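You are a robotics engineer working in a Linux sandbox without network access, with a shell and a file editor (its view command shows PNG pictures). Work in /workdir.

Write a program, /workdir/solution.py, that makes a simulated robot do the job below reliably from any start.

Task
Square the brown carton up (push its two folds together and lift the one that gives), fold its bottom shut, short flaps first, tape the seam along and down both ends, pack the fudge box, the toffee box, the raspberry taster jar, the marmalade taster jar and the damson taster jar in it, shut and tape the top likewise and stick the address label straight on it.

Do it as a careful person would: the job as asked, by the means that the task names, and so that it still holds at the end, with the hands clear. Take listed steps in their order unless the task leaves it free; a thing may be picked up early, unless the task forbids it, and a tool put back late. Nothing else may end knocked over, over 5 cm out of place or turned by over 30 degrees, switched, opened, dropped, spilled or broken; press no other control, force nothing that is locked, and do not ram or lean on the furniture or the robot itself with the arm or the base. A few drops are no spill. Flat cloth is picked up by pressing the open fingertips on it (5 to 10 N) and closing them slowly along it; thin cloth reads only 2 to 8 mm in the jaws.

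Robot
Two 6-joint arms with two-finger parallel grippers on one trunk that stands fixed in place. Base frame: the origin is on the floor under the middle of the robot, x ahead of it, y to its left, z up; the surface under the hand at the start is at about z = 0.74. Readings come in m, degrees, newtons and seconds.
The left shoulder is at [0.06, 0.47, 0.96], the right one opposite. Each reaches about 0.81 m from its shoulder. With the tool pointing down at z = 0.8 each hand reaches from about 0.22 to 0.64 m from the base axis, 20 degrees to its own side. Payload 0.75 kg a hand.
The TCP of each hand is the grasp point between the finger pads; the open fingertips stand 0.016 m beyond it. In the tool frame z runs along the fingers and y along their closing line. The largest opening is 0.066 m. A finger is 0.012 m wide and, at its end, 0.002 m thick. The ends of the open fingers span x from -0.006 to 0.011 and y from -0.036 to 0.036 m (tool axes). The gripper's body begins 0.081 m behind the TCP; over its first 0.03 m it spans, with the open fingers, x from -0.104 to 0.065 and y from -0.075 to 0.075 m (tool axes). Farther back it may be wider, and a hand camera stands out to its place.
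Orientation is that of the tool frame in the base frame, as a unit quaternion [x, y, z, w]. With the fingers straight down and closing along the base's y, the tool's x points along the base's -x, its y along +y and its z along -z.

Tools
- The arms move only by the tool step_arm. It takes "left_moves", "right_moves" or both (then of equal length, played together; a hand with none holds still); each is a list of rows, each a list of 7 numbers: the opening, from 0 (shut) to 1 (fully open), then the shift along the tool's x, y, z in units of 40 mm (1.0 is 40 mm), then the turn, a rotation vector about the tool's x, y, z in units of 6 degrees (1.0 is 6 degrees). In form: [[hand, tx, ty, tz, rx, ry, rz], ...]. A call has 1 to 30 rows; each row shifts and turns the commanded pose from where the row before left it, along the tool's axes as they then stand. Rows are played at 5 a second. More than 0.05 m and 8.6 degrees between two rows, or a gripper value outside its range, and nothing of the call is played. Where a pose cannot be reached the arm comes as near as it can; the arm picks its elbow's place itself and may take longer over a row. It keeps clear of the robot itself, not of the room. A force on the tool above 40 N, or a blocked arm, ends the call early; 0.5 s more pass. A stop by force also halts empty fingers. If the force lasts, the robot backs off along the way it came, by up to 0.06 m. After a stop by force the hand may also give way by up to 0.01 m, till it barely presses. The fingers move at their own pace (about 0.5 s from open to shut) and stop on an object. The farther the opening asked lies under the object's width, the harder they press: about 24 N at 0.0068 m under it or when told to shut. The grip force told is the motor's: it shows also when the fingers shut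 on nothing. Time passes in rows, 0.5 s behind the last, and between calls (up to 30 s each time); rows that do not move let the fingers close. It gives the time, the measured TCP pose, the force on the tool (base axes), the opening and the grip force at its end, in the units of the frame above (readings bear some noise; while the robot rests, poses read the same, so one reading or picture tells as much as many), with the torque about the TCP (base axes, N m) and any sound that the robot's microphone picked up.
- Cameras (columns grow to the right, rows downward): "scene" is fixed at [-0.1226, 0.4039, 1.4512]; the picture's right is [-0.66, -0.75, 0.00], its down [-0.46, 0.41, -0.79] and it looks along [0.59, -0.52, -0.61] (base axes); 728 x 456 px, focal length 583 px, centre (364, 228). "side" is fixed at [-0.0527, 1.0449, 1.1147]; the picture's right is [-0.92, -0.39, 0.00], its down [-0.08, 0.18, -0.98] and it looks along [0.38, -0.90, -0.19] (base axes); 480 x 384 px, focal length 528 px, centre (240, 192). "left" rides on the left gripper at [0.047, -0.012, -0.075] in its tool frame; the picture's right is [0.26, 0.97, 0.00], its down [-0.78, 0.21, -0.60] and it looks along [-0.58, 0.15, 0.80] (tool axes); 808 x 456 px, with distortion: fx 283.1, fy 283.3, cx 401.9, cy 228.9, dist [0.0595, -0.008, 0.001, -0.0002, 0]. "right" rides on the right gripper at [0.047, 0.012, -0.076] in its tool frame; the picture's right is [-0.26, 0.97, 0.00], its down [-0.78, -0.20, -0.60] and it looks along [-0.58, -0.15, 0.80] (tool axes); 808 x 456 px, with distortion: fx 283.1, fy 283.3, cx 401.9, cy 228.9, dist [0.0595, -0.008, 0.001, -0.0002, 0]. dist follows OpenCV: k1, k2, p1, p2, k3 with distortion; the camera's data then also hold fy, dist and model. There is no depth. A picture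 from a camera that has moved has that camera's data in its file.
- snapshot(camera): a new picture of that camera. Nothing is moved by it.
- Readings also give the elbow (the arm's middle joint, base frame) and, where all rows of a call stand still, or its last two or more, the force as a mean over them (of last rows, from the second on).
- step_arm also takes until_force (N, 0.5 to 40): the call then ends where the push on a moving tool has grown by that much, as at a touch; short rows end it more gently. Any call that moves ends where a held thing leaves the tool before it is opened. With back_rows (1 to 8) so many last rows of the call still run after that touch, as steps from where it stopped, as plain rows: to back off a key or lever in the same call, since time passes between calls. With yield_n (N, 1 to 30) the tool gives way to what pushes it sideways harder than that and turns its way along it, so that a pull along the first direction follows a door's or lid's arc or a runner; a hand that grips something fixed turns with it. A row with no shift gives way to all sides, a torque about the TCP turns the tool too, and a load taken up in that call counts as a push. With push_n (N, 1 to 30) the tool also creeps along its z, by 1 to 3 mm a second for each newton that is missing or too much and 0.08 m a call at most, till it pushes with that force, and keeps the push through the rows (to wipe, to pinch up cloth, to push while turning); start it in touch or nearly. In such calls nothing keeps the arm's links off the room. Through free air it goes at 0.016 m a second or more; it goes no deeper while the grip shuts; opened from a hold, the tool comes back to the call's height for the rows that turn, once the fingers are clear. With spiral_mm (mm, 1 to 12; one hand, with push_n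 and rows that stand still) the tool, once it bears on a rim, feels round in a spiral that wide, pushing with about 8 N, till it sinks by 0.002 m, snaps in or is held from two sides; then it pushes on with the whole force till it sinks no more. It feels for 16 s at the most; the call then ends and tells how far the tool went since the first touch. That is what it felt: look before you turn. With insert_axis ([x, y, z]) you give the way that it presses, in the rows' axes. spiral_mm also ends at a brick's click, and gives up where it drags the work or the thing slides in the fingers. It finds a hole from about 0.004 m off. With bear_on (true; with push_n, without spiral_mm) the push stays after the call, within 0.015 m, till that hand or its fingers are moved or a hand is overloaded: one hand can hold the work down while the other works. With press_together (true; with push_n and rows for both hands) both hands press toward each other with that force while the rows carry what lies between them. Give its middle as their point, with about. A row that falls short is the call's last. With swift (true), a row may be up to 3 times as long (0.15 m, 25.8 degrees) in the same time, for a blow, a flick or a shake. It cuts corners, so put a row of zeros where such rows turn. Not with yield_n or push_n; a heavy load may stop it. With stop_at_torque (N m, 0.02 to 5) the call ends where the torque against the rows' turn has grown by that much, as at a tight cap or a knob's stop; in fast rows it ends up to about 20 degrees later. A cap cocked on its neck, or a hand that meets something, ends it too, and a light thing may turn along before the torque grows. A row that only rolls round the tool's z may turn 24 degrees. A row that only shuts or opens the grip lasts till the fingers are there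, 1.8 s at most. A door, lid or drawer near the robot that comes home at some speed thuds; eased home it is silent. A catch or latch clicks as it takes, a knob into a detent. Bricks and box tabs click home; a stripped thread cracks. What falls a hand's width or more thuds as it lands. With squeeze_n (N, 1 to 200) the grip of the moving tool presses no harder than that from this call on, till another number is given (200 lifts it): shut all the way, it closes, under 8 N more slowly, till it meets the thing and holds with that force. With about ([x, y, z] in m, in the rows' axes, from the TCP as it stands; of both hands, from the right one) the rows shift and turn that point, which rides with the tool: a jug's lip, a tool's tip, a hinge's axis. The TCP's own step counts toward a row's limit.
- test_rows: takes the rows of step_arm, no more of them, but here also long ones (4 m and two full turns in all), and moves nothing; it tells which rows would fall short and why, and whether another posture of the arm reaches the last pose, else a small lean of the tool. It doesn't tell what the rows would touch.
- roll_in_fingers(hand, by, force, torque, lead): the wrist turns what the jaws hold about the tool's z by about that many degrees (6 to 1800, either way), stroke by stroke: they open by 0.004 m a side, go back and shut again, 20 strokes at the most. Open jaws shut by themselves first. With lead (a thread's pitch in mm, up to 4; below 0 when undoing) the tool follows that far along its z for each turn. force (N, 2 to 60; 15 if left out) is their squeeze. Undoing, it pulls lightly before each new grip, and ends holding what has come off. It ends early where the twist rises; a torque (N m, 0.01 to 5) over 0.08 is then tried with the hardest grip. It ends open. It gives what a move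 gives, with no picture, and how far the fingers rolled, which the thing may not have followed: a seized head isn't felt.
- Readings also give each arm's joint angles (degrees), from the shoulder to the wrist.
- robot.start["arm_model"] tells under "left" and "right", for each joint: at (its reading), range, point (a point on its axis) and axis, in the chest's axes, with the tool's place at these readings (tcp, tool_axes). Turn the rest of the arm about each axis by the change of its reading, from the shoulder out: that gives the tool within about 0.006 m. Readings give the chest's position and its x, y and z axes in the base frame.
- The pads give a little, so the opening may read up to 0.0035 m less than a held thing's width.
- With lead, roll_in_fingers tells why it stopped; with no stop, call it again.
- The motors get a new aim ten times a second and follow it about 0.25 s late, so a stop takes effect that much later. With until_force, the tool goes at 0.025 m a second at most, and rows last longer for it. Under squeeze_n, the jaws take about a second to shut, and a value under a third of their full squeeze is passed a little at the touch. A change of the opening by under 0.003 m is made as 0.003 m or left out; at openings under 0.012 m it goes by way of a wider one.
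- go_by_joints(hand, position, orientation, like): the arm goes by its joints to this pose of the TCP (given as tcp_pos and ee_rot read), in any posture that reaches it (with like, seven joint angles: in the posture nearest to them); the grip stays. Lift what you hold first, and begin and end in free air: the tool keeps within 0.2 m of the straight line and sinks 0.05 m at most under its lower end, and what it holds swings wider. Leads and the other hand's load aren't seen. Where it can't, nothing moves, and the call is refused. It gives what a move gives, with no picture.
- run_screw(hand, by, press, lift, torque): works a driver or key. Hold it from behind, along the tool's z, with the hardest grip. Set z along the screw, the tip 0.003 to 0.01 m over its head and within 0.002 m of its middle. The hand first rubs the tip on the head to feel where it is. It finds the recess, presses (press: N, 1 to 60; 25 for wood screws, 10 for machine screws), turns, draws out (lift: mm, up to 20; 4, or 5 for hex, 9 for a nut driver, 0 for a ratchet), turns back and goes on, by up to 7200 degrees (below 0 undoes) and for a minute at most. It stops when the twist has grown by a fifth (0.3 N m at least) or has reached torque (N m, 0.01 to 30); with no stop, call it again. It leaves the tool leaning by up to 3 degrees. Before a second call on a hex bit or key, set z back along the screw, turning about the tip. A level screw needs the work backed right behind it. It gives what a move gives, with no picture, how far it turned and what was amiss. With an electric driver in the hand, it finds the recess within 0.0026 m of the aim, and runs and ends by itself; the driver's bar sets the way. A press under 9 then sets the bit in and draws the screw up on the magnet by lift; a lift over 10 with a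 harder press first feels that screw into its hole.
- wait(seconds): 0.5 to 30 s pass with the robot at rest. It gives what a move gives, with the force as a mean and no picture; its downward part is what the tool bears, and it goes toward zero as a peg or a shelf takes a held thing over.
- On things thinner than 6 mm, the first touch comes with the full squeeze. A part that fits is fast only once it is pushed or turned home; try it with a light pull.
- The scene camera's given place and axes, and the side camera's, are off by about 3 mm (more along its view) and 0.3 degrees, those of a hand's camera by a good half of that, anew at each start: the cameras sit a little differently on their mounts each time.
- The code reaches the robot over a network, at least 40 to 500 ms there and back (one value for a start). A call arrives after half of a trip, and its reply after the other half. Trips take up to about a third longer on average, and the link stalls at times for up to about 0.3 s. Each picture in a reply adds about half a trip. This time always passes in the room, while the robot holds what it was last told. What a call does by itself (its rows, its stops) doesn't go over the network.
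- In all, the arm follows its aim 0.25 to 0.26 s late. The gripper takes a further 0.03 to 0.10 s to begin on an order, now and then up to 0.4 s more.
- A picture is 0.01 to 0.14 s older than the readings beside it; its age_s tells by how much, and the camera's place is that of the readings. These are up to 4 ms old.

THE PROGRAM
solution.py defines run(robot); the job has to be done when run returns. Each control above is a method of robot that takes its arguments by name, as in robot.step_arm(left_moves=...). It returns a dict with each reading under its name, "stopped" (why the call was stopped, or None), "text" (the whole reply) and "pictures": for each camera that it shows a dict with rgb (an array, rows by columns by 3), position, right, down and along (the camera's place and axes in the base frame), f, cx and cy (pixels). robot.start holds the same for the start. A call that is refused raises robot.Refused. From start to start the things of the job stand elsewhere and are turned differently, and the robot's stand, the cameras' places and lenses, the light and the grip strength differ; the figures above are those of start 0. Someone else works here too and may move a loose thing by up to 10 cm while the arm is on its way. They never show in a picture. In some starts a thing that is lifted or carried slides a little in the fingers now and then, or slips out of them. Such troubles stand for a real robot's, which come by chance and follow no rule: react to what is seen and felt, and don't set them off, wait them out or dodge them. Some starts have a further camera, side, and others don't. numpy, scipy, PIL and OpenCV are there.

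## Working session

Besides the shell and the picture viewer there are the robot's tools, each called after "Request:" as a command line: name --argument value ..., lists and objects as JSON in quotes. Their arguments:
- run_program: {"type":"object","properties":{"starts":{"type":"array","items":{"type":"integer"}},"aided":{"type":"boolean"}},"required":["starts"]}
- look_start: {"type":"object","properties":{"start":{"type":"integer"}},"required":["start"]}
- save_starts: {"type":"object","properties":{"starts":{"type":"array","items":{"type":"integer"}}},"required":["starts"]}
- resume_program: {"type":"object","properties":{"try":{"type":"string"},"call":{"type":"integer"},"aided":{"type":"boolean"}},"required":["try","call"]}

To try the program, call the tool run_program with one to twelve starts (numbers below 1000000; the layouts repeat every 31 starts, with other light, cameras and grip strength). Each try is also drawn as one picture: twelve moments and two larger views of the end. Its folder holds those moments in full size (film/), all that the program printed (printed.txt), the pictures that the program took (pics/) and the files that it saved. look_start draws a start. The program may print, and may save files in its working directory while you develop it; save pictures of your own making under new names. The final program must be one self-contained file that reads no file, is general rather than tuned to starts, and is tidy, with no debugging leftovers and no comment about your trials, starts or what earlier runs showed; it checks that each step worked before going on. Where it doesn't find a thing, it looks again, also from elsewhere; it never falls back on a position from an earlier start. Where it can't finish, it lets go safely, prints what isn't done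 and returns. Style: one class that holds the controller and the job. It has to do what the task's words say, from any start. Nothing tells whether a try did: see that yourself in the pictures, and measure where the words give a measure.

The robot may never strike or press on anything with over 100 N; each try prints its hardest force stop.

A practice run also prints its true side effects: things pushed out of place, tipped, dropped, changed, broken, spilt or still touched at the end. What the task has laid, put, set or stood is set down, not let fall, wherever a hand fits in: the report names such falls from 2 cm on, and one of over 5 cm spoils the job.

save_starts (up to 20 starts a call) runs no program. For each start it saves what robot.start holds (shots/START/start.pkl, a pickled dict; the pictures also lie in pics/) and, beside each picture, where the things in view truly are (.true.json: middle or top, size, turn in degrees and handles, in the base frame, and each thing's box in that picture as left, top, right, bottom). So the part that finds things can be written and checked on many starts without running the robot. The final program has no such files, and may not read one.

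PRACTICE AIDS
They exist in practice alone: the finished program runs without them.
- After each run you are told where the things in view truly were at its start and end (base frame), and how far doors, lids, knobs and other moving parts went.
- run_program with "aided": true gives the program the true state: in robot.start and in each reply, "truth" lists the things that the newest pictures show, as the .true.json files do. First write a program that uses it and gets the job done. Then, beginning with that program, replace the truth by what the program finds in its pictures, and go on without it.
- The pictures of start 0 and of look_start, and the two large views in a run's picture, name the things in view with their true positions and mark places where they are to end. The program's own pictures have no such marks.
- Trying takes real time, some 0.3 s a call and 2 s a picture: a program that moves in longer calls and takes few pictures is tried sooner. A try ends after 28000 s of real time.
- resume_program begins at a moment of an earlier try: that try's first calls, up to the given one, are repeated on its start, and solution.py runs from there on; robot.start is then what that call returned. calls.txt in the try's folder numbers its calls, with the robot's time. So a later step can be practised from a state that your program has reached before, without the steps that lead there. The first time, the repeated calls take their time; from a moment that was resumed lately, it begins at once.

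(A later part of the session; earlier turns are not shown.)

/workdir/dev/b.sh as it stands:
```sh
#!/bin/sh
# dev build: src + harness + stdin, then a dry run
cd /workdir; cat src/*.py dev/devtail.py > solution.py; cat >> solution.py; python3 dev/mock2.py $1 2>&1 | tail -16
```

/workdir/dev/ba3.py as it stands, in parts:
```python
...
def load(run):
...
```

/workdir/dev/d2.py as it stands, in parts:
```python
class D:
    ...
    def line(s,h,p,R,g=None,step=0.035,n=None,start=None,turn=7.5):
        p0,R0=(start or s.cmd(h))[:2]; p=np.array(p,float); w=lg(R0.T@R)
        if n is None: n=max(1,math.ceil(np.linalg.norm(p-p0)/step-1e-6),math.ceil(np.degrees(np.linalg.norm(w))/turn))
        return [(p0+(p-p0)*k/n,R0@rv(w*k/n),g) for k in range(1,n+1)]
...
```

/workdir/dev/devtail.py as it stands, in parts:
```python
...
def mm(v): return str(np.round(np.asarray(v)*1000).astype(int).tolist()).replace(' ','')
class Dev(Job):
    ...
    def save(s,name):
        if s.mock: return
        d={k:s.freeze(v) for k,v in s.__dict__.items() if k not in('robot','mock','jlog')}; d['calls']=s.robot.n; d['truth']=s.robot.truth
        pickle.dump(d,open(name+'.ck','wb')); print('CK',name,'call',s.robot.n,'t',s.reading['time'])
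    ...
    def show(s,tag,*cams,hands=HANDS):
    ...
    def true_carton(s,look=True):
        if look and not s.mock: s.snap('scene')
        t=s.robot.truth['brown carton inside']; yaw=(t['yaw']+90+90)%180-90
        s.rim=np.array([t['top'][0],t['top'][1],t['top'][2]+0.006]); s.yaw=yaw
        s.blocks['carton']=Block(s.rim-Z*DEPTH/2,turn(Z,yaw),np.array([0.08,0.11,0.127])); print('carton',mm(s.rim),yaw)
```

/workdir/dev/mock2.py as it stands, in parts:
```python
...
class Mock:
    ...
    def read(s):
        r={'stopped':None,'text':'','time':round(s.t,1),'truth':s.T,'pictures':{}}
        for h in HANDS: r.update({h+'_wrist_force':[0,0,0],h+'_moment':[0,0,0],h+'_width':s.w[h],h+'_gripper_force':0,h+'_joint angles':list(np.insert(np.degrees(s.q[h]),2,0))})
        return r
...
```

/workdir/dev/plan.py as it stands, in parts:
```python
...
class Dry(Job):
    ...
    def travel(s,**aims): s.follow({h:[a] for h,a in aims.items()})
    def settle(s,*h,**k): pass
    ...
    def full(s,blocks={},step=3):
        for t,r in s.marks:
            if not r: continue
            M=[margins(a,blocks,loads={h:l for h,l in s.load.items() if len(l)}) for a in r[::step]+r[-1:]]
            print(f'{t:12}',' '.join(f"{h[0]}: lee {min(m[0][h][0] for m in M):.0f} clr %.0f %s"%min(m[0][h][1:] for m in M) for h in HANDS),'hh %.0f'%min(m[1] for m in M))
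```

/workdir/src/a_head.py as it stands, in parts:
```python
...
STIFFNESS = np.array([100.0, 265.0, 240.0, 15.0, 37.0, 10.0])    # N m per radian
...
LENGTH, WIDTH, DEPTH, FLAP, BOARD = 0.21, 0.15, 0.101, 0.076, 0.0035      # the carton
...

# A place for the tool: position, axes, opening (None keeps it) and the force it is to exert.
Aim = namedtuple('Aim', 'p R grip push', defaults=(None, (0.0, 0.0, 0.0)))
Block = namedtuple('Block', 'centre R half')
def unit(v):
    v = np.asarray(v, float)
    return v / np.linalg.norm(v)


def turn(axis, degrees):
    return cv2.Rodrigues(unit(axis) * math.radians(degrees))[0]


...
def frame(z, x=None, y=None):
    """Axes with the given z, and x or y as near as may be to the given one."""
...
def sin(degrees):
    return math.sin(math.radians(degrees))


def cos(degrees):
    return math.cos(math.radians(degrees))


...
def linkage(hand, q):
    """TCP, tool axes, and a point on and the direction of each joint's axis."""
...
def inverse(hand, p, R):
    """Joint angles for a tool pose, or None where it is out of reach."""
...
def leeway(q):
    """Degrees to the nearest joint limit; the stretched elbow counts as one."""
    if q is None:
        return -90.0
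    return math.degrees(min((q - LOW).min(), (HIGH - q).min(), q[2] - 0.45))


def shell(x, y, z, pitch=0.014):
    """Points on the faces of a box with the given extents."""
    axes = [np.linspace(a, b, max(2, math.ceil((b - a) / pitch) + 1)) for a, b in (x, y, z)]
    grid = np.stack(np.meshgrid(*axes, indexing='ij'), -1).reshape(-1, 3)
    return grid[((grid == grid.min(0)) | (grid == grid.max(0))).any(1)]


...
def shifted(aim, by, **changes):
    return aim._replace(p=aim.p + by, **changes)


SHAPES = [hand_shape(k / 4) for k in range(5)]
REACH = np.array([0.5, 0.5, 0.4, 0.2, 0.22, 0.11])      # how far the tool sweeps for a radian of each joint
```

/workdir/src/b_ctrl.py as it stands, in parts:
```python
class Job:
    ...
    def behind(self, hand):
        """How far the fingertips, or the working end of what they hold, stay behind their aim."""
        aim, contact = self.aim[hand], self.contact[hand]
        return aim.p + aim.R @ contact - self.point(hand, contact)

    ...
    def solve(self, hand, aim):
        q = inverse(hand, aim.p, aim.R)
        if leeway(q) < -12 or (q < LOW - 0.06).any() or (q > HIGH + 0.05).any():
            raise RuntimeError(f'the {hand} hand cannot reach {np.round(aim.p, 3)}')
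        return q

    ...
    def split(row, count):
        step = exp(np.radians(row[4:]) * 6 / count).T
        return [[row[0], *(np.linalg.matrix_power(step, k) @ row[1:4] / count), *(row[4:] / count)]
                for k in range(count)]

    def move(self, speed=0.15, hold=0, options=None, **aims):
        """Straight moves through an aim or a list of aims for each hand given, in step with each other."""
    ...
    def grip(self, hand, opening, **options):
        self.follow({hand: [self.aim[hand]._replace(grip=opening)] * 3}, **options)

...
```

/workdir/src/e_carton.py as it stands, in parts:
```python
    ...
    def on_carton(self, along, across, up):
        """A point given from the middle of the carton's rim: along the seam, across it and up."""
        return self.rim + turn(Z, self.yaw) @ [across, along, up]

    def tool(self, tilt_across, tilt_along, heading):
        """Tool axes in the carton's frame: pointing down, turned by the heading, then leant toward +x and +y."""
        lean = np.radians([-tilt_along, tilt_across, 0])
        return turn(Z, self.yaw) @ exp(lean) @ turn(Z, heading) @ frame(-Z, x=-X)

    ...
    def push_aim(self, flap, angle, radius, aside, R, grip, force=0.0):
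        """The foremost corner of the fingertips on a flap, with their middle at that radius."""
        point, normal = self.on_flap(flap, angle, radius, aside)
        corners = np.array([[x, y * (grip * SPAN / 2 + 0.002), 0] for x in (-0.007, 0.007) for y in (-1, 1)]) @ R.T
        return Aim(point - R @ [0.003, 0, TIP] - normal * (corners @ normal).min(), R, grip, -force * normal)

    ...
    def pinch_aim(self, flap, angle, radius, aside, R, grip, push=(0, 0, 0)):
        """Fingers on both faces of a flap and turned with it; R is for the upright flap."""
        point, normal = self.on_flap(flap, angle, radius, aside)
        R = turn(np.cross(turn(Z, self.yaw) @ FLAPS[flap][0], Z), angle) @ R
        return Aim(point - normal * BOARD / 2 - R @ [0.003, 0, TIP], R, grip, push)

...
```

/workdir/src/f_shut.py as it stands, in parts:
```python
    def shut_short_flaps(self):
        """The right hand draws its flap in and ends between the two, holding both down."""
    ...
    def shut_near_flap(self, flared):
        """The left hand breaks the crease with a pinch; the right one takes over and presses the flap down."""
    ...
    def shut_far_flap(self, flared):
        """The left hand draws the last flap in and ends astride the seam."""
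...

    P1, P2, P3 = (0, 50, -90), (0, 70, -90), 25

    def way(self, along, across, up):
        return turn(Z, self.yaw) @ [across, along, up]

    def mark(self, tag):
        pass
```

```bash
cd /workdir; cat dev/tape.py dev/plan.py; echo -----; cat dev/close.py; echo ----; cat /tmp/x.py; echo -----; cat /tmp/y.py
```

```text
ROLLER=np.array([0.141,-0.051,0.0])
GUNPTS=np.vstack([shell((-0.153,-0.03),(-0.03,-0.004),(-0.02,0.02),0.02),shell((0.06,0.153),(-0.063,-0.02),(-0.029,0.029),0.02),[[0.032+0.055*cos(a),0.0075+0.055*sin(a),z] for a in range(0,360,20) for z in (-0.029,0.029)]])
def gun_hold(j,tilt,at):
    Rg=frame([sin(tilt),0,-cos(tilt)],x=X); j.gunR=Rg.T; j.contact['right']=Rg.T@(ROLLER-at); j.load['right']=(GUNPTS-at)@Rg
def take_gun(j,tilt=37,at=(-0.050,-0.0165,-0.008)):
    t=j.robot.truth.setdefault('red tape gun',dict(centre=[0.429,-0.451,0.769],yaw=10)); c=np.array(t['centre']); G=turn(Z,t['yaw']); j.gun_home=(c,G)
    Rg=frame([sin(tilt),0,-cos(tilt)],x=X); at=np.array(at); a=Aim(c+G@at,G@Rg,0.8); j.at=at
    j.blocks['gun']=Block(c,G,np.array([0.153,0.063,0.029]))
    j.travel(right=shifted(a,Z*0.07)); j.move(0.08,right=a); j.settle('right'); j.show('at gun','right',hands=['right']); j.grip('right',0); j.gun_grip=a._replace(grip=0)
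    del j.blocks['gun']
    gun_hold(j,tilt,at)
    j.move(0.08,right=shifted(j.aim['right'],Z*0.1))
def gun_aim(j,along,up,lean,push=(0,0),across=0.0):
    Q=turn(Z,j.yaw); R=Q@turn(X,lean)@np.column_stack([-Z,-Y,-X])@j.gunR.T
    return Aim(j.rim+Q@[across,along,up]-R@j.contact['right'],R,0.0,Q@[0,push[0],push[1]])
def gun_truth(j,tag=''):
    t=j.robot.truth['red tape gun']; p,R=j.pose('right'); print('   gun',tag,{k:v for k,v in t.items() if k not in('name','box','size')},'exp',mm(j.point('right',j.contact['right']-j.gunR@ROLLER)))
def compliance(j,h):
    p,R,pts,ax=linkage(h,j.solve(h,j.aim[h])); Jv=np.cross(ax,p+R@j.contact[h]-pts); return Jv.T@(Jv/STIFFNESS[:,None])
def roll(j,steps,log=True,speed=0.06):
    """steps: along, up, lean, direction of the press (deg, 0 = +along, -90 = down), force"""
    Q=turn(Z,j.yaw)
    for along,up,lean,d,f in steps:
        n=Q@[0,cos(d),sin(d)]; j.drag=j.drag-n*(n@j.drag) if f else j.drag
        a=gun_aim(j,along,up,lean); j.move(speed,right=a._replace(push=n*f+j.drag)); j.heard=j.reading['text'].partition('heard:')[2].split('\n')[0].strip().upper()
        e=j.behind('right'); 
        if not j.mock: j.drag=j.drag+0.7*np.linalg.solve(compliance(j,'right')+np.eye(3)*0.0005,e-n*(n@e)*(f>0))
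        if log: print(f'{along*1000:.0f},{up*1000:.0f} e{mm(Q.T@e)} d{mm(Q.T@j.drag/1000)} {j.heard}',end='; ')
    print()
def view_aim(j,h,target,dist,way):
    best=None
    for a in range(0,360,15):
      for dx in (-0.3,0,0.3):
        for dy in (-0.3,0,0.3):
          d=unit(unit(way)+[dx,dy,0]); R=frame(d,x=[cos(a),sin(a),0.01])@turn(Y,17); p=target-d*dist-R@[0.047,0,-0.075]; q=inverse(h,p,R)
          if leeway(q)<5 or q[4]<0.4: continue
          s=min(leeway(q),20)-30*np.hypot(dx,dy)-abs(q[5])*3
          if best is None or s>best[0]:
            if j.clearance(h,q)>0.02: best=(s,Aim(p,R,1.0))
    return best[1]
def photos(j):
    Q=turn(Z,j.yaw)
    j.move(left=[shifted(j.aim['left'],0,push=(0,0,0)),shifted(j.aim['left'],Z*0.06,push=(0,0,0))])
    j.travel(left=view_aim(j,'left',j.rim,0.22,-Z)); j.show('photo','left','scene',hands=[])
"""dry planner: records aims, gives leeway / clearances per mark"""
exec(open('/workdir/dev/geo.py').read())
class Dry(Job):
    def __init__(s,rim,yaw):
        s.rim=np.array(rim,float); s.yaw=yaw; s.contact={h:Z*TIP for h in HANDS}; s.load={h:np.empty((0,3)) for h in HANDS}; s.blocks={}
        s.aim={h:Aim(np.array([0.3,0.35*SIDE[h],1.02]),frame(-Z,x=-X),1.0) for h in HANDS}; s.rec=[]; s.marks=[]
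    def pose(s,h): return s.aim[h][:2]
    def width(s,h): return 0.02
    def follow(s,paths,**o):
        n=max(map(len,paths.values()))
        for k in range(n):
            for h,p in paths.items(): a=p[min(k,len(p)-1)]; s.aim[h]=a._replace(grip=s.aim[h].grip if a.grip is None else a.grip)
            s.rec.append(dict(s.aim))
    def travel(s,**aims): s.follow({h:[a] for h,a in aims.items()})
    def settle(s,*h,**k): pass
    def mark(s,tag): s.marks.append((tag,s.rec)); s.rec=[]
    def lee(s): return {t:[round(min(leeway(inverse(h,*a[h][:2])) for a in r[::2]+r[-1:])) for h in HANDS] for t,r in s.marks if r}
    def full(s,blocks={},step=3):
        for t,r in s.marks:
            if not r: continue
            M=[margins(a,blocks,loads={h:l for h,l in s.load.items() if len(l)}) for a in r[::step]+r[-1:]]
            print(f'{t:12}',' '.join(f"{h[0]}: lee {min(m[0][h][0] for m in M):.0f} clr %.0f %s"%min(m[0][h][1:] for m in M) for h in HANDS),'hh %.0f'%min(m[1] for m in M))
-----
def close_flaps(j):
    T=j.tool; RA=T(8,0,0); RB=T(0,-50,90)
    def A(a,r,f=0): return j.pull_aim('left',a,r,0.012,RA,f)
    def B(a,r,f=0): return j.push_aim('right',a,r,0,RB,1.0,f)
    j.travel(left=shifted(A(-18,0.055),Z*0.05),right=B(-22,0.05))
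    j.move(0.08,left=A(-15,0.055),right=B(-15,0.05)); j.settle(*HANDS); j.show('pre','scene')
    j.move(0.05,left=[A(0,0.055),A(20,0.055,1),A(40,0.055,2)],right=[B(0,0.05),B(20,0.05,2),B(45,0.05,3)]); j.show(40,'scene')
    j.move(0.05,left=[A(60,0.057,2.5),A(80,0.06,3)],right=[B(65,0.047,4),B(88,0.042,5)]); j.show(80,'scene')
    j.move(0.05,left=[A(92,0.066,3),A(101,0.072,3)],right=[B(102,0.036,6),B(106,0.033,7)]); j.show(100,'scene')
    j.move(0.06,left=shifted(j.aim['left'],0,push=-Z*6),right=[B(80,0.036),shifted(B(60,0.036),turn(Z,j.yaw)@[0,-0.05,0.03])]); j.show('over','scene','left')
    j.save('held'); long_flaps(j)
def long_flaps(j):
    T=j.tool
    RP=T(0,-72,-90); E=turn(Z,j.yaw)@Y
    def P(a,g,f=0): return j.pinch_aim('near',a,0.054,-0.07,RP,g,-Z*f)
    j.travel(right=shifted(P(0,0.6),-E*0.06+Z*0.01)); j.move(0.08,right=P(0,0.6)); j.settle('right'); j.grip('right',0); j.show('pinch','scene')
    for a in (12,25,42,58):
        j.move(0.05,right=P(a,0,4)); j.show(a,'scene')
    j.move(0.06,right=[P(30,0,1),P(26,0.3)],hold=1); j.move(right=shifted(P(26,0.3),-E*0.06+Z*0.01)); j.show('left it','scene'); j.save('pre')
    RC=T(-39,-40,-42); RD=T(-22,-32,-42)
    def C(a,f=0,R=RC): return j.push_aim('near',a,0.06,-0.012,R,0.0,f)
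    j.travel(right=C(5)); j.show('pre','scene')
    j.move(0.05,right=[C(25),C(40,2.5)]); j.show(40,'scene')
    j.move(0.05,right=[C(58,5)]); j.show(58,'scene')
    j.move(0.1,left=[shifted(j.aim['left'],Z*0.02,push=(0,0,0)),shifted(j.aim['left'],turn(Z,j.yaw)@[0.03,0.03,0.11],push=(0,0,0))]); j.show('out','scene')
    j.move(0.05,right=[C(75,7),C(90,18,RD)]); j.show(90,'scene'); j.save('near')
    RE=T(0,22,-90)
    def D(a,r,f=0,d=0): x=j.pull_aim('far',a,r,0.06,RE,f); return x._replace(push=x.push-Z*d)
    j.travel(left=shifted(D(-18,0.056),Z*0.05)); j.move(0.08,left=D(-15,0.056)); j.show('pre','scene')
    j.move(0.05,left=[D(0,0.056),D(15,0.054,6,4)]); j.show(15,'scene'); j.move(0.05,left=[D(45,0.05,7,3)]); j.show(45,'scene')
    j.move(0.05,left=[D(70,0.047,8),D(90,0.042,12)]); j.show(90,'scene')
    j.move(0.08,left=shifted(j.aim['left'],0,push=-Z*16),right=shifted(j.aim['right'],turn(Z,j.yaw)@[-0.04,-0.04,0.07],push=(0,0,0))); j.show('shut','scene','side','left','right'); j.save('shut')
----
def run(robot):
    j=Dev(robot,ck='032_start0/pre'); j.drag=np.zeros(3); W=-0.112; H=0.011; gun_hold(j,46.5,j.at)
    roll(j,[(W-0.014,-0.055,50,0,0),(W,-0.055,50,0,1),(W,-0.055,50,0,4),(W,-0.055,50,0,7)]+[(W,u/1000,50,0,7) for u in range(-47,0,8)]+[(W,-0.002,50,0,7)],speed=0.04); j.show('wall','scene',hands=[])
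    j.drag*=0
    roll(j,[(W-0.004,-0.002,48,0,0),(W-0.004,0.016,35,0,0),(-0.10,0.02,20,0,0),(-0.094,0.018,15,0,0)],speed=0.05); j.show('corner','left',hands=[])
    roll(j,[(-0.094,H,15,-90,3),(-0.094,H,15,-90,10)]+[(a/1000,H,15,-90,10) for a in range(-86,-50,8)],speed=0.04); j.show('top','left','scene'); gun_truth(j); j.save('top')
    Q=turn(Z,j.yaw); R=j.tool(32,10,0)
    def L(z,f): return j.push_aim('far',90,0.02,0.04,R,0.0,f)._replace() if not z else shifted(j.push_aim('far',90,0.02,0.04,R,0.0,0),Z*z)
    j.move(left=[shifted(j.aim['left'],0,push=(0,0,0)),shifted(j.aim['left'],Q@[0,0.03,0.04],push=(0,0,0))])
    j.move(left=[shifted(j.aim['left'],Q@[0.08,0.0,0.0]),L(0.04,0),L(0,0),L(0,10)]); j.show('side','scene',hands=['left']); j.save('side')
    roll(j,[(a/1000,H,10-(a+50)*0.15,-90,10) for a in range(-45,95,12)],speed=0.04); j.show('end','scene'); gun_truth(j); j.save('end')
-----
def carry(j,h,n,a,b):
    A=j.finger_aim(h,np.array([*a,0.752]),grip=1.0); B=j.finger_aim(h,np.array([*b,0.752]),grip=None)
    j.travel(**{h:shifted(A,Z*0.06)}); j.snap(h); a=j.robot.truth[n+' taster jar']['centre'][:2]; A=j.finger_aim(h,np.array([*a,0.752]),grip=1.0); j.move(**{h:shifted(A,Z*0.06)}); j.move(0.08,**{h:A}); j.grip(h,0.4)
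    j.move(**{h:shifted(A,Z*0.07,grip=None)}); j.move(**{h:shifted(B,Z*0.07)}); j.move(0.06,hold=1,**{h:B}); j.grip(h,1); j.move(**{h:shifted(B,Z*0.07)})
def run(robot):
    j=Dev(robot,0); j.work=np.array([0.37,0.0,TABLE])
    carry(j,'left','damson',(0.345,0.172),(0.30,0.44)); carry(j,'left','raspberry',(0.332,0.106),(0.37,0.44)); carry(j,'left','marmalade',(0.483,0.091),(0.44,0.44))
    j.slide_flat(np.array([0.42,-0.14,TABLE]),0,np.array([0.37,-0.07,TABLE]))
    c=j.show('slid','scene')['brown carton']['centre']; j.save('flat')
    hinge=c[1]-0.105
    if j.mock: hinge=-0.1
    a,b=j.fold_aims(hinge,2,0); a,b=shifted(a,Y*0.012-Z*0.001),shifted(b,-Y*0.012)
    j.travel(left=shifted(a,Z*0.04),right=shifted(b,Z*0.04)); j.move(0.05,left=a,right=b); j.show('down')
    j.move(0.03,left=shifted(a,-Y*0.014),right=shifted(b,Y*0.014)); j.show('touch')
    a,b=j.fold_aims(hinge,2,17); j.move(left=a,right=b,hold=1); j.show('push','scene')
    F=lambda t:np.interp(t,[2,15,50,90],[17,15,10,7])
    for s,e in ((2,12),(12,84),(84,132)):
        j.bend(hinge,s,e,F); j.show(e,'scene')
    j.save('bent')
    j.bend(hinge,132,90,lambda t:np.interp(t,[90,132],[2,6])); j.show('back','scene')
    a,b=j.fold_aims(hinge,80,0); j.move(0.05,left=shifted(a,Y*0.02+Z*0.004),right=shifted(b,-Y*0.02)); j.show('free','scene'); j.save('tube')
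    c=np.array([0.377,-0.001,0.818]); j.blocks['carton']=Block(c,np.eye(3),np.array([0.127,0.115,0.08]))
    j.move(left=shifted(j.aim['left'],Y*0.04+Z*0.03),right=shifted(j.aim['right'],-Y*0.04))
    j.travel(**j.clamp_aims(c,0,25,0.035)); j.move(0.05,**j.clamp_aims(c,0,25,0.0)); j.move(hold=1,**j.clamp_aims(c,0,25,0,8)); j.show('clamp','scene')
    up=np.array([0.37,0,0.915]); A=[j.clamp_aims(up,0,0,0,8)]+[j.clamp_aims(up,p,0,0,8) for p in (30,60,90)]
    j.move(0.08,**A[0]); j.show('up','scene')
    j.move(0.1,**{h:[a[h] for a in A[1:]] for h in HANDS}); j.show('turned','scene')
    c=np.array([0.37,0,TABLE+FLAP+DEPTH/2]); j.move(0.05,hold=1,**j.clamp_aims(c,90,0,0,8)); j.show('down','scene')
    j.move(**j.clamp_aims(c,90,0,0,0)); j.move(0.05,**j.clamp_aims(c,90,0,0.04,0)); T=j.show('free','scene','side'); j.save('stood')
    j.blocks['carton']=Block(c,np.eye(3),np.array([0.08,0.11,0.127]))
    rim=TABLE+FLAP+DEPTH
    def fa(h,a,r=0.05,lean=None):
        s=SIDE[h]; lean=np.interp(a,[0,90,130],[50,25,0]); R=frame([0,-s*sin(lean),-cos(lean)],x=-X)
        p=np.array([0.37,s*(LENGTH/2-r*sin(a)+0.005*cos(a)),rim-0.004+r*cos(a)+0.005*sin(a)])
        return Aim(p-R@[0.003,0,TIP],R,0.0)
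    j.travel(**{h:fa(h,-25) for h in HANDS})
    for a0,a1 in ((-25,45),(45,90),(90,105)):
        j.move(0.05,**{h:[fa(h,a) for a in np.linspace(a0,a1,5)[1:]] for h in HANDS}); j.show(a1,'scene')
    j.save('short')
    j.move(0.05,**{h:[fa(h,a) for a in (90,70,50,30,10)] for h in HANDS}); j.show('rel','scene','side')
```

```bash
cd /workdir; sed -n '/^def run/,$p' runs/023_start0/solution.py; echo ----; cat dev/geo.py dev/mock2.py dev/last.sh dev/crop.py; echo; cat dev/vw.py
```

```text
def run(robot):
    j=Dev(robot,ck='022_start0/bent'); hinge=-0.104
    robot=j.robot; robot.wait(seconds=12)
    j.bend(hinge,132,90,lambda t:np.interp(t,[90,132],[2,6]))
    a,b=j.fold_aims(hinge,74,0); j.move(0.05,left=shifted(a,Y*0.02+Z*0.004),right=shifted(b,-Y*0.02)); T=j.show('free','scene'); j.save('tube')
    c=np.array(T['brown carton']['centre']); th=T['brown carton left wall']['now']; c=np.array([c[0],c[1]-0.075*cos(th),0.824])
    if j.mock: c=np.array([0.37,0,0.824])
    j.blocks['carton']=Block(c,np.eye(3),np.array([0.127,0.115,0.08]))
    j.move(left=shifted(j.aim['left'],Y*0.04+Z*0.03),right=shifted(j.aim['right'],-Y*0.04))
    j.travel(**j.clamp_aims(c+Z*0.02,90,0,0.035)); j.move(0.05,**j.clamp_aims(c,90,0,0.03)); j.move(0.05,**j.clamp_aims(c,90,0,0.0)); j.show('touch','scene'); j.move(hold=1,**j.clamp_aims(c,90,0,0,10)); j.show('clamp','scene')
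    up=np.array([0.37,0,0.92]); A=[j.clamp_aims(up,p,0,0,10) for p in (90,120,150,180)]
    j.move(0.08,**A[0]); j.show('up','scene')
    j.move(0.1,**{h:[a[h] for a in A[1:]] for h in HANDS}); j.show('turned','scene')
    c=np.array([0.37,0,TABLE+FLAP+DEPTH/2]); j.move(0.05,hold=1,**j.clamp_aims(c,180,0,0,10)); j.show('down','scene')
    j.move(**j.clamp_aims(c,180,0,0,0)); j.move(0.05,**j.clamp_aims(c,180,0,0.04,0)); T=j.show('free','scene','side'); j.save('stood')
    j.blocks['carton']=Block(c,np.eye(3),np.array([0.08,0.11,0.127]))
    j.travel(**{h:fa(h,-25) for h in HANDS})
    for a0,a1 in ((-25,45),(45,90),(90,105)):
        j.move(0.05,**{h:[fa(h,a) for a in np.linspace(a0,a1,5)[1:]] for h in HANDS}); j.show(a1,'scene')
    j.save('short')
    j.move(0.05,**{h:[fa(h,a) for a in (90,70,50,30,10)] for h in HANDS}); j.show('rel','scene','side')
----
"""offline margins: exec src, carton model"""
import glob,numpy as np
from scipy.spatial import cKDTree
exec(''.join(open(f).read() for f in sorted(glob.glob('/workdir/src/*.py'))))
np.set_printoptions(suppress=True,precision=3,linewidth=200)
def fine(opening,pitch=0.009):
    half=opening*SPAN/2
    parts=[shell((-0.038,0.022),(-0.075,0.075),(-0.100,-0.077),pitch),shell((0.022,0.066),(-0.030,0.030),(-0.097,-0.073),pitch),
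           shell((-0.104,-0.060),(-0.022,0.022),(-0.135,-0.088),pitch),shell((-0.06,-0.03),(-0.02,0.02),(-0.135,-0.1),pitch),shell((-0.033,0.033),(-0.033,0.033),(-0.225,-0.100),0.014)]
    for z in np.linspace(TIP,-0.076,14):
        low,high,thick=(np.interp(-z,[-TIP,0.02,0.045],v) for v in ([-0.004,-0.018,-0.028],[0.010,0.021,0.028],[0.002,0.020,0.027]))
        toe=(TIP-z)*0.087
        parts.append([[x,s*(half+y),z] for x,y in ((low,toe),(high,toe),((low+high)/2,toe),(low,thick),(high,thick),((low+high)/2,thick)) for s in (1,-1)])
    return np.vstack(parts)
FINE={k:fine(k/4) for k in range(5)}
def carton_blocks(rim,yaw,ang,solid=True):
    """ang: left short, right short, far long, near long (deg inward)"""
    Q=turn(Z,yaw); B={}
    if solid: B['body']=Block(np.r_[rim[:2],(rim[2]+TABLE)/2],Q,np.array([0.0785,0.1085,(rim[2]-TABLE)/2]))
    for n,o,h,w,a,dz in zip(('ls','rs','far','near'),(Y,-Y,X,-X),(0.105,0.105,0.075,0.075),(0.072,0.072,0.102,0.102),ang,(-0.004,-0.004,0,0)):
        o=Q@o; al=Z*cos(a)-o*sin(a); nr=o*cos(a)+Z*sin(a)
        B[n]=Block(rim+o*h+Z*dz+al*FLAP/2+nr*BOARD/2,frame(al,x=nr),np.array([BOARD/2,w+0.0,FLAP/2]))
        if not solid: B[n+'w']=Block(np.r_[(rim+o*(h+BOARD/2))[:2],(rim[2]+TABLE)/2+dz/2],frame(Z,x=o),np.array([BOARD/2,w+0.003,(rim[2]+dz-TABLE)/2]))
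    return B
ROOM={'table':Block(np.array([0.5,0,TABLE-0.5]),np.eye(3),np.array([1,1.5,0.5])),'stand':Block(np.array([-0.22,0,0.33]),np.eye(3),np.array([0.4,0.6,0.5]))}
def cloud(h,a,load=None):
    S=FINE[round((a.grip or 0)*4)]
    if load is not None: S=np.vstack([S,load])
    P=a.p+S@a.R.T; q=inverse(h,a.p,a.R); r=np.zeros(len(P)); d=TIP-S[:,2]
    if load is not None: d[-len(load):]=1
    if q is not None:
        J=linkage(h,q)[2]; t=np.linspace(0,1,12)[:,None]; A=np.vstack([J[2]+(J[3]-J[2])*t,J[2]+(J[1]-J[2])*t]); P=np.vstack([P,A]); r=np.r_[r,np.full(24,0.033)]; d=np.r_[d,np.ones(24)]
    return P,r,d,q
def margins(aims,blocks,skip=0.03,loads={}):
    """leeway deg, clearance mm (parts further than skip from the tips) with name, hand-hand mm"""
    C={h:cloud(h,a,loads.get(h)) for h,a in aims.items()}; out={}
    for h,(P,r,d,q) in C.items():
        m=d>skip; g={n:(gap(P[m],b)-r[m]).min() for n,b in {**blocks,**ROOM}.items()}; n=min(g,key=g.get)
        out[h]=(leeway(q),g[n]*1000,n)
    hh=99
    if len(C)==2:
        (P,r,_,_),(P2,r2,_,_)=C.values(); dd,ii=cKDTree(P2).query(P,distance_upper_bound=0.1); ok=np.isfinite(dd)
        if ok.any(): hh=min(99,(dd[ok]-r[ok]-r2[ii[ok]]).min()*1000)
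    return out,hh
def report(tag,aims,blocks,**k):
    o,hh=margins(aims,blocks,**k); print(tag,' '.join(f"{h[0]}: lee {v[0]:.0f} clr {v[1]:.0f} {v[2]}" for h,v in o.items()),f'hh {hh:.0f}')
def job(rim,yaw):
    j=Job.__new__(Job); j.rim=np.array(rim,float); j.yaw=yaw; return j
def search(f,x0,sig,n=400,seed=0):
    g=np.random.default_rng(seed); x=np.array(x0,float); b=f(x); s=1.0
    for i in range(n):
        y=x+g.normal(0,1,len(x))*np.array(sig)*s*(g.random(len(x))<0.6); v=f(y)
        if v>b: x,b=y,v; s=min(1.5,s*1.3)
        else: s=max(0.12,s*0.97)
    return b,x
"""kinematic dry run of solution.py"""
import sys,os,pickle,runpy,glob,json,io,contextlib; sys.path.insert(0,'/workdir/dev')
import numpy as np
G=runpy.run_path('/workdir/solution.py'); fw,inv,exp,HANDS=G['forward'],G['inverse'],G['exp'],G['HANDS']
class Mock:
    mock=True
    class Refused(Exception): pass
    def __init__(s,i):
        s.start=pickle.load(open(f'/workdir/shots/{i}/start.pkl','rb')); s.t=0; s.n=0
        s.T=[t for f in glob.glob(f'/workdir/shots/{i}/pics/*.true.json') for t in json.load(open(f))['things']]; s.start['truth']=s.T
        s.q={h:np.radians(np.delete(s.start[h+'_joint angles'],2)) for h in HANDS}; s.w={h:0.0659 for h in HANDS}
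    def set(s,q,aim): s.q=dict(q); s.T=[]
    def read(s):
        r={'stopped':None,'text':'','time':round(s.t,1),'truth':s.T,'pictures':{}}
        for h in HANDS: r.update({h+'_wrist_force':[0,0,0],h+'_moment':[0,0,0],h+'_width':s.w[h],h+'_gripper_force':0,h+'_joint angles':list(np.insert(np.degrees(s.q[h]),2,0))})
        return r
    def step_arm(s,**kw):
        s.n+=1
        for h in HANDS:
            rows=kw.get(h+'_moves') or []; assert len(rows)<=30
            for row in rows:
                p,R=fw(h,s.q[h]); t=np.array(row[1:4])*0.04; w=np.radians(row[4:7])*6
                assert np.linalg.norm(t)<=0.05 and np.degrees(np.linalg.norm(w))<=8.6 and 0<=row[0]<=1,('row too long',row)
                q=inv(h,p+R@t,R@exp(w))
                if G['leeway'](q)<-2: print('MOCK: limit',h,'call',s.n,None if q is None else np.degrees(q).round())
                elif np.abs(q-s.q[h]).max()>0.5: print('MOCK: jump',h,'call',s.n,np.degrees(q).round())
                if q is not None: s.q[h]=q
                s.w[h]=row[0]*0.0659
        s.t+=0.7+0.2*max(len(kw.get(h+'_moves') or []) for h in HANDS); return s.read()
    def wait(s,seconds): return s.read()
    def snapshot(s,camera): return {'pictures':{camera:s.start['pictures'].get(camera)},'truth':s.T,'text':'','stopped':None}
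buf=io.StringIO(); os.chdir('/tmp'); m=Mock(int(sys.argv[1]) if len(sys.argv)>1 else 0)
try:
    with contextlib.redirect_stdout(buf): G['run'](m)
    print('mock ok',round(m.t),'s')
finally:
    print('\n'.join([l for l in buf.getvalue().split('\n') if l.startswith(('WARN','MOCK','DBG'))][:14]))
#!/bin/sh
# last.sh cols width [sed range]: montage of the newest run's pictures
cd /workdir; r=$(ls -dt runs/*/ | head -1); echo $r; tail -1 $r/calls.txt
python3 dev/mont.py pics/a.png $1 $2 $(ls $r/pics/*.png | grep -v 000_ | sed -n "${3:-1,\$}p")
import sys,glob,os
from PIL import Image, ImageDraw
# crop.py cam x0 y0 x1 y1 cols width [first last]: crops of the newest run's pictures of one camera
r=sorted(glob.glob('/workdir/runs/*/'))[-1] if 'RUN' not in os.environ else '/workdir/runs/'+os.environ['RUN']+'/'
cam=sys.argv[1]; box=tuple(map(int,sys.argv[2:6])); cols,w=int(sys.argv[6]),int(sys.argv[7])
fs=[f for f in sorted(glob.glob(r+f'pics/*_{cam}.png')) if '000_' not in f.split('/')[-1][:4]]
if len(sys.argv)>8: fs=fs[int(sys.argv[8]):int(sys.argv[9]) or None]
h=round(w*(box[3]-box[1])/(box[2]-box[0])); W=Image.new('RGB',(cols*w,h*-(-len(fs)//cols)))
for j,f in enumerate(fs):
    a=Image.open(f).convert('RGB'); a=a.rotate(180) if cam in('left','right') else a
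    a=a.crop(box).resize((w,h),Image.BICUBIC).point(lambda v:255*(v/255)**0.8); ImageDraw.Draw(a).text((3,3),f.split('/')[-1],fill='yellow'); W.paste(a,(j%cols*w,j//cols*h))
W.save('/workdir/pics/a.png'); print(r,len(fs),open(r+'calls.txt').read().split('\n')[-2])

import sys; sys.path.insert(0,'/workdir/dev')
from kin import *
from cal0 import CAL
import pickle
from truecam import proj, ortho
np.set_printoptions(suppress=True,precision=4,linewidth=200)
def mount(start,h):
    s=pickle.load(open(f'/workdir/shots/{start}/start.pkl','rb')); q=np.radians(np.delete(s['arm_model'][h]['at'],2)); p,R=fk(h,q); cam=s['pictures'][h]
    return R.T@(cam['position']-p),R.T@ortho(cam)
def loadcam(path,start=0,flip=False):
    cam=json.load(open(path+'.json')); cam['img']=cv2.imread(path+'.png'); h=path.split('_')[-1]
    R=ortho(cam); c=np.array(cam['position'])
    if h in SIDE:
        cm,Rm=mount(start,h); Rt=R@Rm.T; p=c-Rt@cm; q=ik(h,p,Rt,all=True)[int(flip)]
        off,dm,dr=CAL[start][h]; p,Rt=fk(h,q+np.radians(off)); c=p+Rt@(cm+np.array(dm)/1000); R=Rt@rv(np.radians(dr))@Rm
        cam['tool']=(p,Rt)
    cam['R'],cam['c']=R,c
    return cam
def plane_view(cam,O,U,V,ur,vr,res=0.0004,grid=0.01,gamma=0.7):
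    O,U,V=map(np.array,(O,U,V))
    u=np.arange(ur[0],ur[1],res); v=np.arange(vr[1],vr[0],-res)
    P=O+u[None,:,None]*U+v[:,None,None]*V
    m=proj(cam,P,cam['R'],cam['c']).astype(np.float32)
    im=cv2.remap(cam['img'],m[...,0],m[...,1],cv2.INTER_CUBIC); im=(255*(im/255.)**gamma).astype(np.uint8)
    if grid:
        for a in np.arange(np.ceil(ur[0]/grid),ur[1]/grid):
            for b in np.arange(np.ceil(vr[0]/grid),vr[1]/grid):
                x,y=int(round((a*grid-ur[0])/res)),int(round((vr[1]-b*grid)/res))
                cv2.circle(im,(x,y),2 if a%5==0 and b%5==0 else 1,(255,255,0),-1)
                if a%5==0 and b%5==0: cv2.putText(im,f'{a*grid*1000:.0f},{b*grid*1000:.0f}',(x+3,y-3),0,0.35,(255,255,0))
    return im
def ray(cam,uv):
    K=np.array([[cam['f'],0,cam['cx']],[0,cam.get('fy',cam['f']),cam['cy']],[0,0,1]])
    xy=cv2.undistortPoints(np.array([[uv]],float),K,np.array(cam.get('dist',[0,0,0,0,0.]),float))[0,0]
    return cam['R']@np.r_[xy,1]
def onz(cam,uv,z):
    d=ray(cam,uv); return cam['c']+d*(z-cam['c'][2])/d[2]
```

View /workdir/start0/pics/000_scene.png

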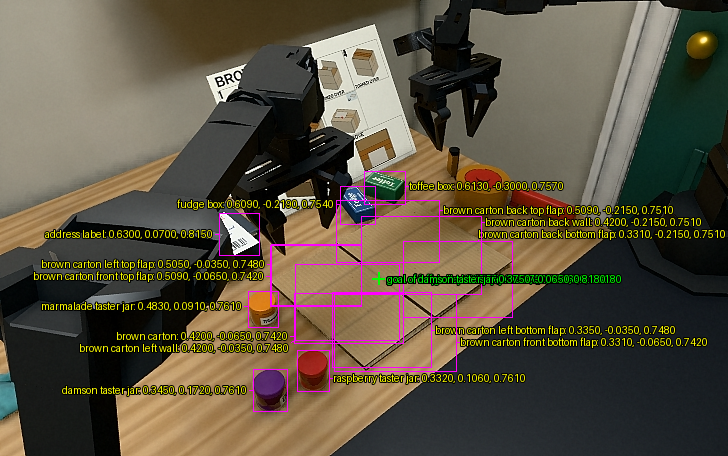

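```bash
cd /workdir; cat > /tmp/p.py <<'EOF'
exec(open('/workdir/dev/plan.py').read())
for tilt in (-20,-35,-50):
  for hd in (90,-90):
    for aside in (-0.04,0,0.04):
      o=[]
      for t in (0,0.5,1):
        j=Dry([0.37-0.01*t,-0.1*t,0.917],50*t); a=j.pinch_aim('near',0,0.05,aside,j.tool(0,tilt,hd),0); q=inverse('right',a.p,a.R); o.append(round(leeway(q)))
      print(tilt,hd,aside,o,np.degrees(q).round() if q is not None else '')
for rim in (0.917,0.841):
  for P2 in ((0,70,90),(0,60,90)):
    j=Dry([0.36,-0.10,rim],50); j.P2=P2; fl=0 if rim>0.9 else 45
    j.shut_short_flaps(); j.shut_near_flap(fl); j.shut_far_flap(fl); print(rim,P2); j.full()
EOF
python3 /tmp/p.py
```

```text
-20 90 -0.04 [51, 53, 41] [  36.   12.   92.   20.   82. -108.]
-20 90 0 [44, 53, 43] [  41.   10.   94.   20.   80. -103.]
-20 90 0.04 [37, 49, 45] [ 47.  10.  95.  20.  78. -98.]
-20 -90 -0.04 [28, 54, 41] [35. 12. 91. 19. 82. 71.]
-20 -90 0 [24, 53, 43] [40. 11. 94. 20. 80. 76.]
-20 -90 0.04 [21, 50, 45] [46. 10. 95. 20. 78. 81.]
-35 90 -0.04 [35, 56, 35] [  29.   16.   91.   32.   88. -117.]
-35 90 0 [36, 54, 39] [  34.   14.   94.   34.   84. -113.]
-35 90 0.04 [37, 52, 42] [  40.   12.   96.   35.   81. -109.]
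-35 -90 -0.04 [34, 56, 35] [28. 17. 91. 32. 88. 63.]
-35 -90 0 [35, 53, 39] [34. 14. 94. 34. 84. 66.]
-35 -90 0.04 [34, 51, 42] [39. 13. 97. 35. 81. 70.]
-50 90 -0.04 [25, 55, 28] [  24.   21.   90.   44.   95. -123.]
-50 90 0 [24, 54, 33] [  29.   19.   94.   46.   90. -121.]
-50 90 0.04 [23, 50, 37] [  34.   16.   98.   48.   86. -119.]
-50 -90 -0.04 [25, 55, 29] [24. 22. 90. 43. 94. 56.]
-50 -90 0 [23, 54, 33] [28. 19. 94. 45. 90. 58.]
-50 -90 0.04 [22, 50, 37] [33. 17. 98. 47. 86. 61.]
0.917 (0, 70, 90)
at short flaps l: lee 24 clr 97 stand r: lee 10 clr 97 stand hh 99
short        l: lee 19 clr 95 stand r: lee 22 clr 97 stand hh 20
handed over  l: lee 19 clr 97 stand r: lee 30 clr 97 stand hh 18
pinched      l: lee 32 clr 76 stand r: lee 30 clr 97 stand hh 52
creased      l: lee 21 clr 64 stand r: lee 30 clr 97 stand hh 25
taken over   l: lee 21 clr 64 stand r: lee 16 clr 97 stand hh 28
near shut    l: lee 21 clr 64 stand r: lee 48 clr 97 stand hh 74
at far       l: lee 40 clr 97 stand r: lee 48 clr 97 stand hh 71
shut         l: lee 32 clr 97 stand r: lee 48 clr 97 stand hh 21
0.917 (0, 60, 90)
at short flaps l: lee 24 clr 97 stand r: lee 10 clr 97 stand hh 99
short        l: lee 19 clr 95 stand r: lee 22 clr 97 stand hh 20
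handed over  l: lee 19 clr 97 stand r: lee 30 clr 97 stand hh 18
pinched      l: lee 29 clr 97 stand r: lee 30 clr 97 stand hh 50
creased      l: lee 3 clr 79 stand r: lee 30 clr 97 stand hh 23
taken over   l: lee 3 clr 79 stand r: lee 16 clr 97 stand hh 26
near shut    l: lee 3 clr 79 stand r: lee 48 clr 97 stand hh 73
at far       l: lee 40 clr 97 stand r: lee 48 clr 97 stand hh 71
shut         l: lee 32 clr 97 stand r: lee 48 clr 97 stand hh 21
0.841 (0, 70, 90)
at short flaps l: lee 19 clr 59 stand r: lee 27 clr 97 stand hh 99
short        l: lee 15 clr 29 stand r: lee 25 clr 97 stand hh 20
handed over  l: lee 16 clr 31 stand r: lee 25 clr 97 stand hh 18
pinched      l: lee 14 clr -14 stand r: lee 25 clr 97 stand hh 83
creased      l: lee 15 clr -13 stand r: lee 25 clr 97 stand hh 25
taken over   l: lee 15 clr -12 stand r: lee 26 clr 97 stand hh 28
near shut    l: lee 15 clr -12 stand r: lee 39 clr 97 stand hh 74
at far       l: lee 27 clr 97 stand r: lee 39 clr 97 stand hh 99
shut         l: lee 27 clr 80 stand r: lee 39 clr 97 stand hh 21
0.841 (0, 60, 90)
at short flaps l: lee 19 clr 59 stand r: lee 27 clr 97 stand hh 99
short        l: lee 15 clr 29 stand r: lee 25 clr 97 stand hh 20
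handed over  l: lee 16 clr 31 stand r: lee 25 clr 97 stand hh 18
pinched      l: lee 11 clr 3 stand r: lee 25 clr 97 stand hh 83
creased      l: lee -1 clr 3 stand r: lee 25 clr 97 stand hh 23
taken over   l: lee -1 clr 3 stand r: lee 26 clr 97 stand hh 26
near shut    l: lee -1 clr 3 stand r: lee 39 clr 97 stand hh 73
at far       l: lee 27 clr 97 stand r: lee 39 clr 97 stand hh 99
shut         l: lee 27 clr 80 stand r: lee 39 clr 97 stand hh 21
```

```bash
cd /workdir; python3 - <<'EOF'
s=open('src/f_shut.py').read()
s=s.replace("P1, P2, P3 = (0, 50, -90), (0, 70, -90), 25","P1, P2, P3 = (0, 50, -90), (0, 70, 90), 25")
s+='''
    def shift_carton(self, goal, yaw):
        """Takes the carton by the top of its near flap and draws it to the goal."""
        start, first = self.rim, self.yaw

        def pinch(t, grip):
            self.rim, self.yaw = start + np.r_[goal - start[:2], 0] * t, first + (yaw - first) * t
            return self.pinch_aim('near', 0, 0.052, 0, self.tool(0, -25, 90), grip)
        self.travel(right=shifted(pinch(0, 0.6), Z * 0.05))
        self.move(0.08, right=pinch(0, 0.6))
        self.settle('right')
        self.grip('right', 0)
        self.move(0.08, right=[shifted(pinch(t, 0), Z * 0.003) for t in np.linspace(0, 1, 5)])
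        self.move(right=pinch(1, 0))
        self.settle('right')
        self.grip('right', 0.6)
        self.move(right=shifted(pinch(1, 0.6), Z * 0.05))
        self.mark('shifted')
'''
open('src/f_shut.py','w').write(s)
s=open('src/a_head.py').read()
s=s.replace("# A place for the tool:","""# The tape gun in its own frame: x from the handle to the nose, y toward the blade.
ROLLER, HANDLE = np.array([0.141, -0.051, 0.0]), np.array([-0.050, -0.0165, -0.008])

# A place for the tool:""")
s=s.replace("SHAPES = [","""GUN = np.vstack([shell((-0.153, -0.03), (-0.03, -0.004), (-0.02, 0.02), 0.02),
                 shell((0.06, 0.153), (-0.063, -0.02), (-0.029, 0.029), 0.02),
                 [[0.032 + 0.055 * cos(a), 0.0075 + 0.055 * sin(a), z] for a in range(0, 360, 20) for z in (-0.029, 0.029)]])
SHAPES = [""")
open('src/a_head.py','w').write(s)
EOF
cat > src/g_tape.py <<'EOF'

    # ---------------------------------------------------------------- taping

    def hold_gun(self, tilt):
        """Notes how the gun lies in the right hand: turned by the tilt about the closing line."""
        self.gun_axes = frame([sin(tilt), 0, -cos(tilt)], x=X).T
        self.contact['right'] = self.gun_axes @ (ROLLER - HANDLE)
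        self.load['right'] = (GUN - HANDLE) @ self.gun_axes.T

    def take_gun(self, centre, yaw):
        axes = turn(Z, yaw)
        self.gun_home = grasp = Aim(centre + axes @ HANDLE, axes @ frame([sin(37), 0, -cos(37)], x=X), 0.8)
        self.travel(right=shifted(grasp, Z * 0.07))
        self.move(0.08, right=grasp)
        self.settle('right')
        self.grip('right', 0)
        self.blocks.pop('gun', None)
        self.hold_gun(46.5)
        self.move(0.08, right=shifted(self.aim['right'], Z * 0.1))
        self.mark('gun taken')

    def gun_aim(self, along, up, lean):
        """The roller's middle over the seam; a positive lean points the nose along it."""
        R = turn(Z, self.yaw) @ turn(X, lean) @ np.column_stack([-Z, -Y, -X]) @ self.gun_axes.T
        return Aim(self.on_carton(along, 0, up) - R @ self.contact['right'], R, 0.0)

    def roll(self, places, press):
        """Leads the roller through places (along, up, lean) under a press, and learns the drag on the way."""
        normal, sunk, drag = unit(press), 0.0, np.zeros(3)
        for k, place in enumerate(places[:1] * 2 + places):
            aim = shifted(self.gun_aim(*place), normal * sunk, push=press * min(1, 0.15 + 0.45 * k) + drag)
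            self.move(0.04, right=aim)
            late = self.behind('right')
            p, R, points, axes = linkage('right', self.solve('right', aim))
            levers = np.cross(axes, p + R @ self.contact['right'] - points)
            give = levers.T @ (levers / STIFFNESS[:, None]) + 0.0005 * np.eye(3)
            across = np.eye(3) - np.outer(normal, normal)
            drag += 0.7 * np.linalg.pinv(across @ give @ across, 1e-6) @ late
            drag *= min(1, 0.8 * np.linalg.norm(press) / (np.linalg.norm(drag) + 1e-9))
            sunk = np.clip(sunk - 0.5 * (late @ normal) * (k > 1), -0.01, 0.008)
            self.note(place, late, drag, sunk)

    def note(self, *a):
        pass

    L1, L2, L3, L4 = 56, 4, -4, -53

    def tape_seam(self):
        end, top = LENGTH / 2 + 0.008, 0.011
        self.travel(right=self.gun_aim(-end - 0.04, -0.05, self.L1))
        self.move(0.05, right=self.gun_aim(-end - 0.012, -0.055, self.L1))
        self.roll([(-end, up, self.L1) for up in np.linspace(-0.055, -0.002, 8)], self.way(7, 0, 0))
        self.mark('first end')
        self.move(0.05, right=[self.gun_aim(*place) for place in (
            (-end - 0.004, -0.002, self.L1 - 2), (-end - 0.004, 0.016, 35), (-0.1, 0.02, 15), (-0.094, 0.018, self.L2))])
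        self.roll([(along, top, self.L2) for along in np.linspace(-0.094, -0.055, 6)], -Z * 10)
        self.mark('begun')
        left, beside = self.aim['left']._replace(push=(0, 0, 0)), self.push_aim('far', 90, 0.02, 0.03, self.tool(*self.P4), 0.0)
        self.move(left=[left, shifted(left, self.way(0.03, 0, 0.04)), shifted(left, self.way(0.03, 0.08, 0.04)),
                        shifted(beside, Z * 0.04), beside, beside._replace(push=-Z * 10)])
        self.mark('aside')
        self.roll([(along, top, np.interp(along, [-0.05, 0.1], [self.L2, self.L3]))
                   for along in np.linspace(-0.05, 0.1, 14)], -Z * 10)
        self.mark('top')
        self.move(0.05, right=[self.gun_aim(*place) for place in (
            (0.1, 0.016, self.L3), (0.11, 0.02, -20), (end + 0.012, 0.014, -42), (end + 0.01, -0.006, self.L4))])
        self.roll([(end, up, self.L4) for up in np.linspace(-0.006, -0.055, 7)], self.way(-7, 0, 0))
        self.mark('last end')

    P4 = (32, 10, 0)
EOF
cat >> dev/plan.py <<'EOF'
Dry.behind=lambda s,h: np.zeros(3)
Dry.solve=lambda s,h,a: (lambda q: np.zeros(6)+0.5 if q is None else q)(inverse(h,a.p,a.R))
EOF
cat > /tmp/p.py <<'EOF'
exec(open('/workdir/dev/plan.py').read())
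for rim,c,yaw in ((0.917,(0.36,-0.10),50),(0.841,(0.36,-0.10),50),(0.841,(0.39,-0.10),48)):
    j=Dry([*c,rim],yaw); fl=0 if rim>0.9 else 45
    j.shut_short_flaps(); j.shut_near_flap(fl); j.shut_far_flap(fl); 
    if c[0]>0.37: j.full()
    j.marks=[]; j.take_gun(np.array([0.429,-0.451,0.769]),10); j.tape_seam(); print(rim,c); j.full()
EOF
python3 /tmp/p.py
```

```text
0.917 (0.36, -0.1)
gun taken    l: lee 32 clr 97 stand r: lee 0 clr -33 table hh 99
first end    l: lee 32 clr 97 stand r: lee 15 clr 80 table hh 99
begun        l: lee 32 clr 97 stand r: lee 26 clr 97 stand hh 75
aside        l: lee 26 clr 97 stand r: lee 40 clr 97 stand hh 68
top          l: lee 26 clr 97 stand r: lee 37 clr 97 stand hh 19
last end     l: lee 26 clr 97 stand r: lee 32 clr 65 stand hh 20
0.841 (0.36, -0.1)
gun taken    l: lee 28 clr 80 stand r: lee 0 clr -33 table hh 99
first end    l: lee 28 clr 80 stand r: lee 8 clr 4 table hh 99
begun        l: lee 28 clr 80 stand r: lee 20 clr 58 table hh 75
aside        l: lee 21 clr 80 stand r: lee 27 clr 97 stand hh 68
top          l: lee 21 clr 97 stand r: lee 22 clr 77 stand hh 19
last end     l: lee 21 clr 97 stand r: lee 26 clr 20 stand hh 20
at short flaps l: lee 14 clr 60 stand r: lee 19 clr 97 stand hh 99
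short        l: lee 11 clr 54 stand r: lee 21 clr 97 stand hh 20
handed over  l: lee 11 clr 56 stand r: lee 21 clr 97 stand hh 18
pinched      l: lee 16 clr -10 stand r: lee 21 clr 97 stand hh 83
creased      l: lee 6 clr -9 stand r: lee 21 clr 97 stand hh 25
taken over   l: lee 6 clr -5 stand r: lee 22 clr 97 stand hh 28
near shut    l: lee 6 clr -5 stand r: lee 39 clr 97 stand hh 74
at far       l: lee 32 clr 97 stand r: lee 39 clr 97 stand hh 99
shut         l: lee 26 clr 97 stand r: lee 39 clr 97 stand hh 21
0.841 (0.39, -0.1)
gun taken    l: lee 26 clr 97 stand r: lee 0 clr -33 table hh 99
first end    l: lee 26 clr 97 stand r: lee 3 clr 4 table hh 99
begun        l: lee 26 clr 97 stand r: lee 16 clr 58 table hh 75
aside        l: lee 15 clr 97 stand r: lee 28 clr 97 stand hh 68
top          l: lee 15 clr 97 stand r: lee 23 clr 97 stand hh 19
last end     l: lee 15 clr 97 stand r: lee 24 clr 29 table hh 20
```

```bash
cd /workdir; python3 - <<'EOF'
s=open('dev/devtail.py').read()
s+='''
    look={}
    def mark(s,tag):
        s.show(tag,*s.look.get(tag,('scene',)))
        if tag in s.keep: s.save(tag.replace(' ','_'))
    keep=()
    def note(s,place,late,drag,sunk):
        Q=turn(Z,s.yaw); heard=s.reading['text'].partition('heard:')[2].split('\\n')[0].strip().upper()
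        print(f'{place[0]*1000:.0f},{place[1]*1000:.0f} e{mm(Q.T@late)} d{mm(Q.T@drag/1000)} s{sunk*1000:.0f} {heard}',end='; ')
'''
open('dev/devtail.py','w').write(s)
EOF
cat > /tmp/x.py <<'EOF'
def run(robot):
    j=Dev(robot,ck='023_start0/stood'); j.keep=('shifted','shut','handed over')
    j.true_carton()
    if j.mock: j.rim=np.array([0.37,0,0.917]); j.yaw=0
    j.shift_carton(np.array([0.36,-0.10]),50); j.true_carton(False)
    if j.mock: j.rim=np.array([0.36,-0.1,0.917]); j.yaw=50; j.blocks['carton']=Block(j.rim-Z*DEPTH/2,turn(Z,j.yaw),np.array([0.08,0.11,0.127]))
    j.shut_short_flaps(); j.shut_near_flap(0); j.shut_far_flap(0)
EOF
cat /tmp/x.py | dev/b.sh 0
```

```text
mock ok 97 s
```

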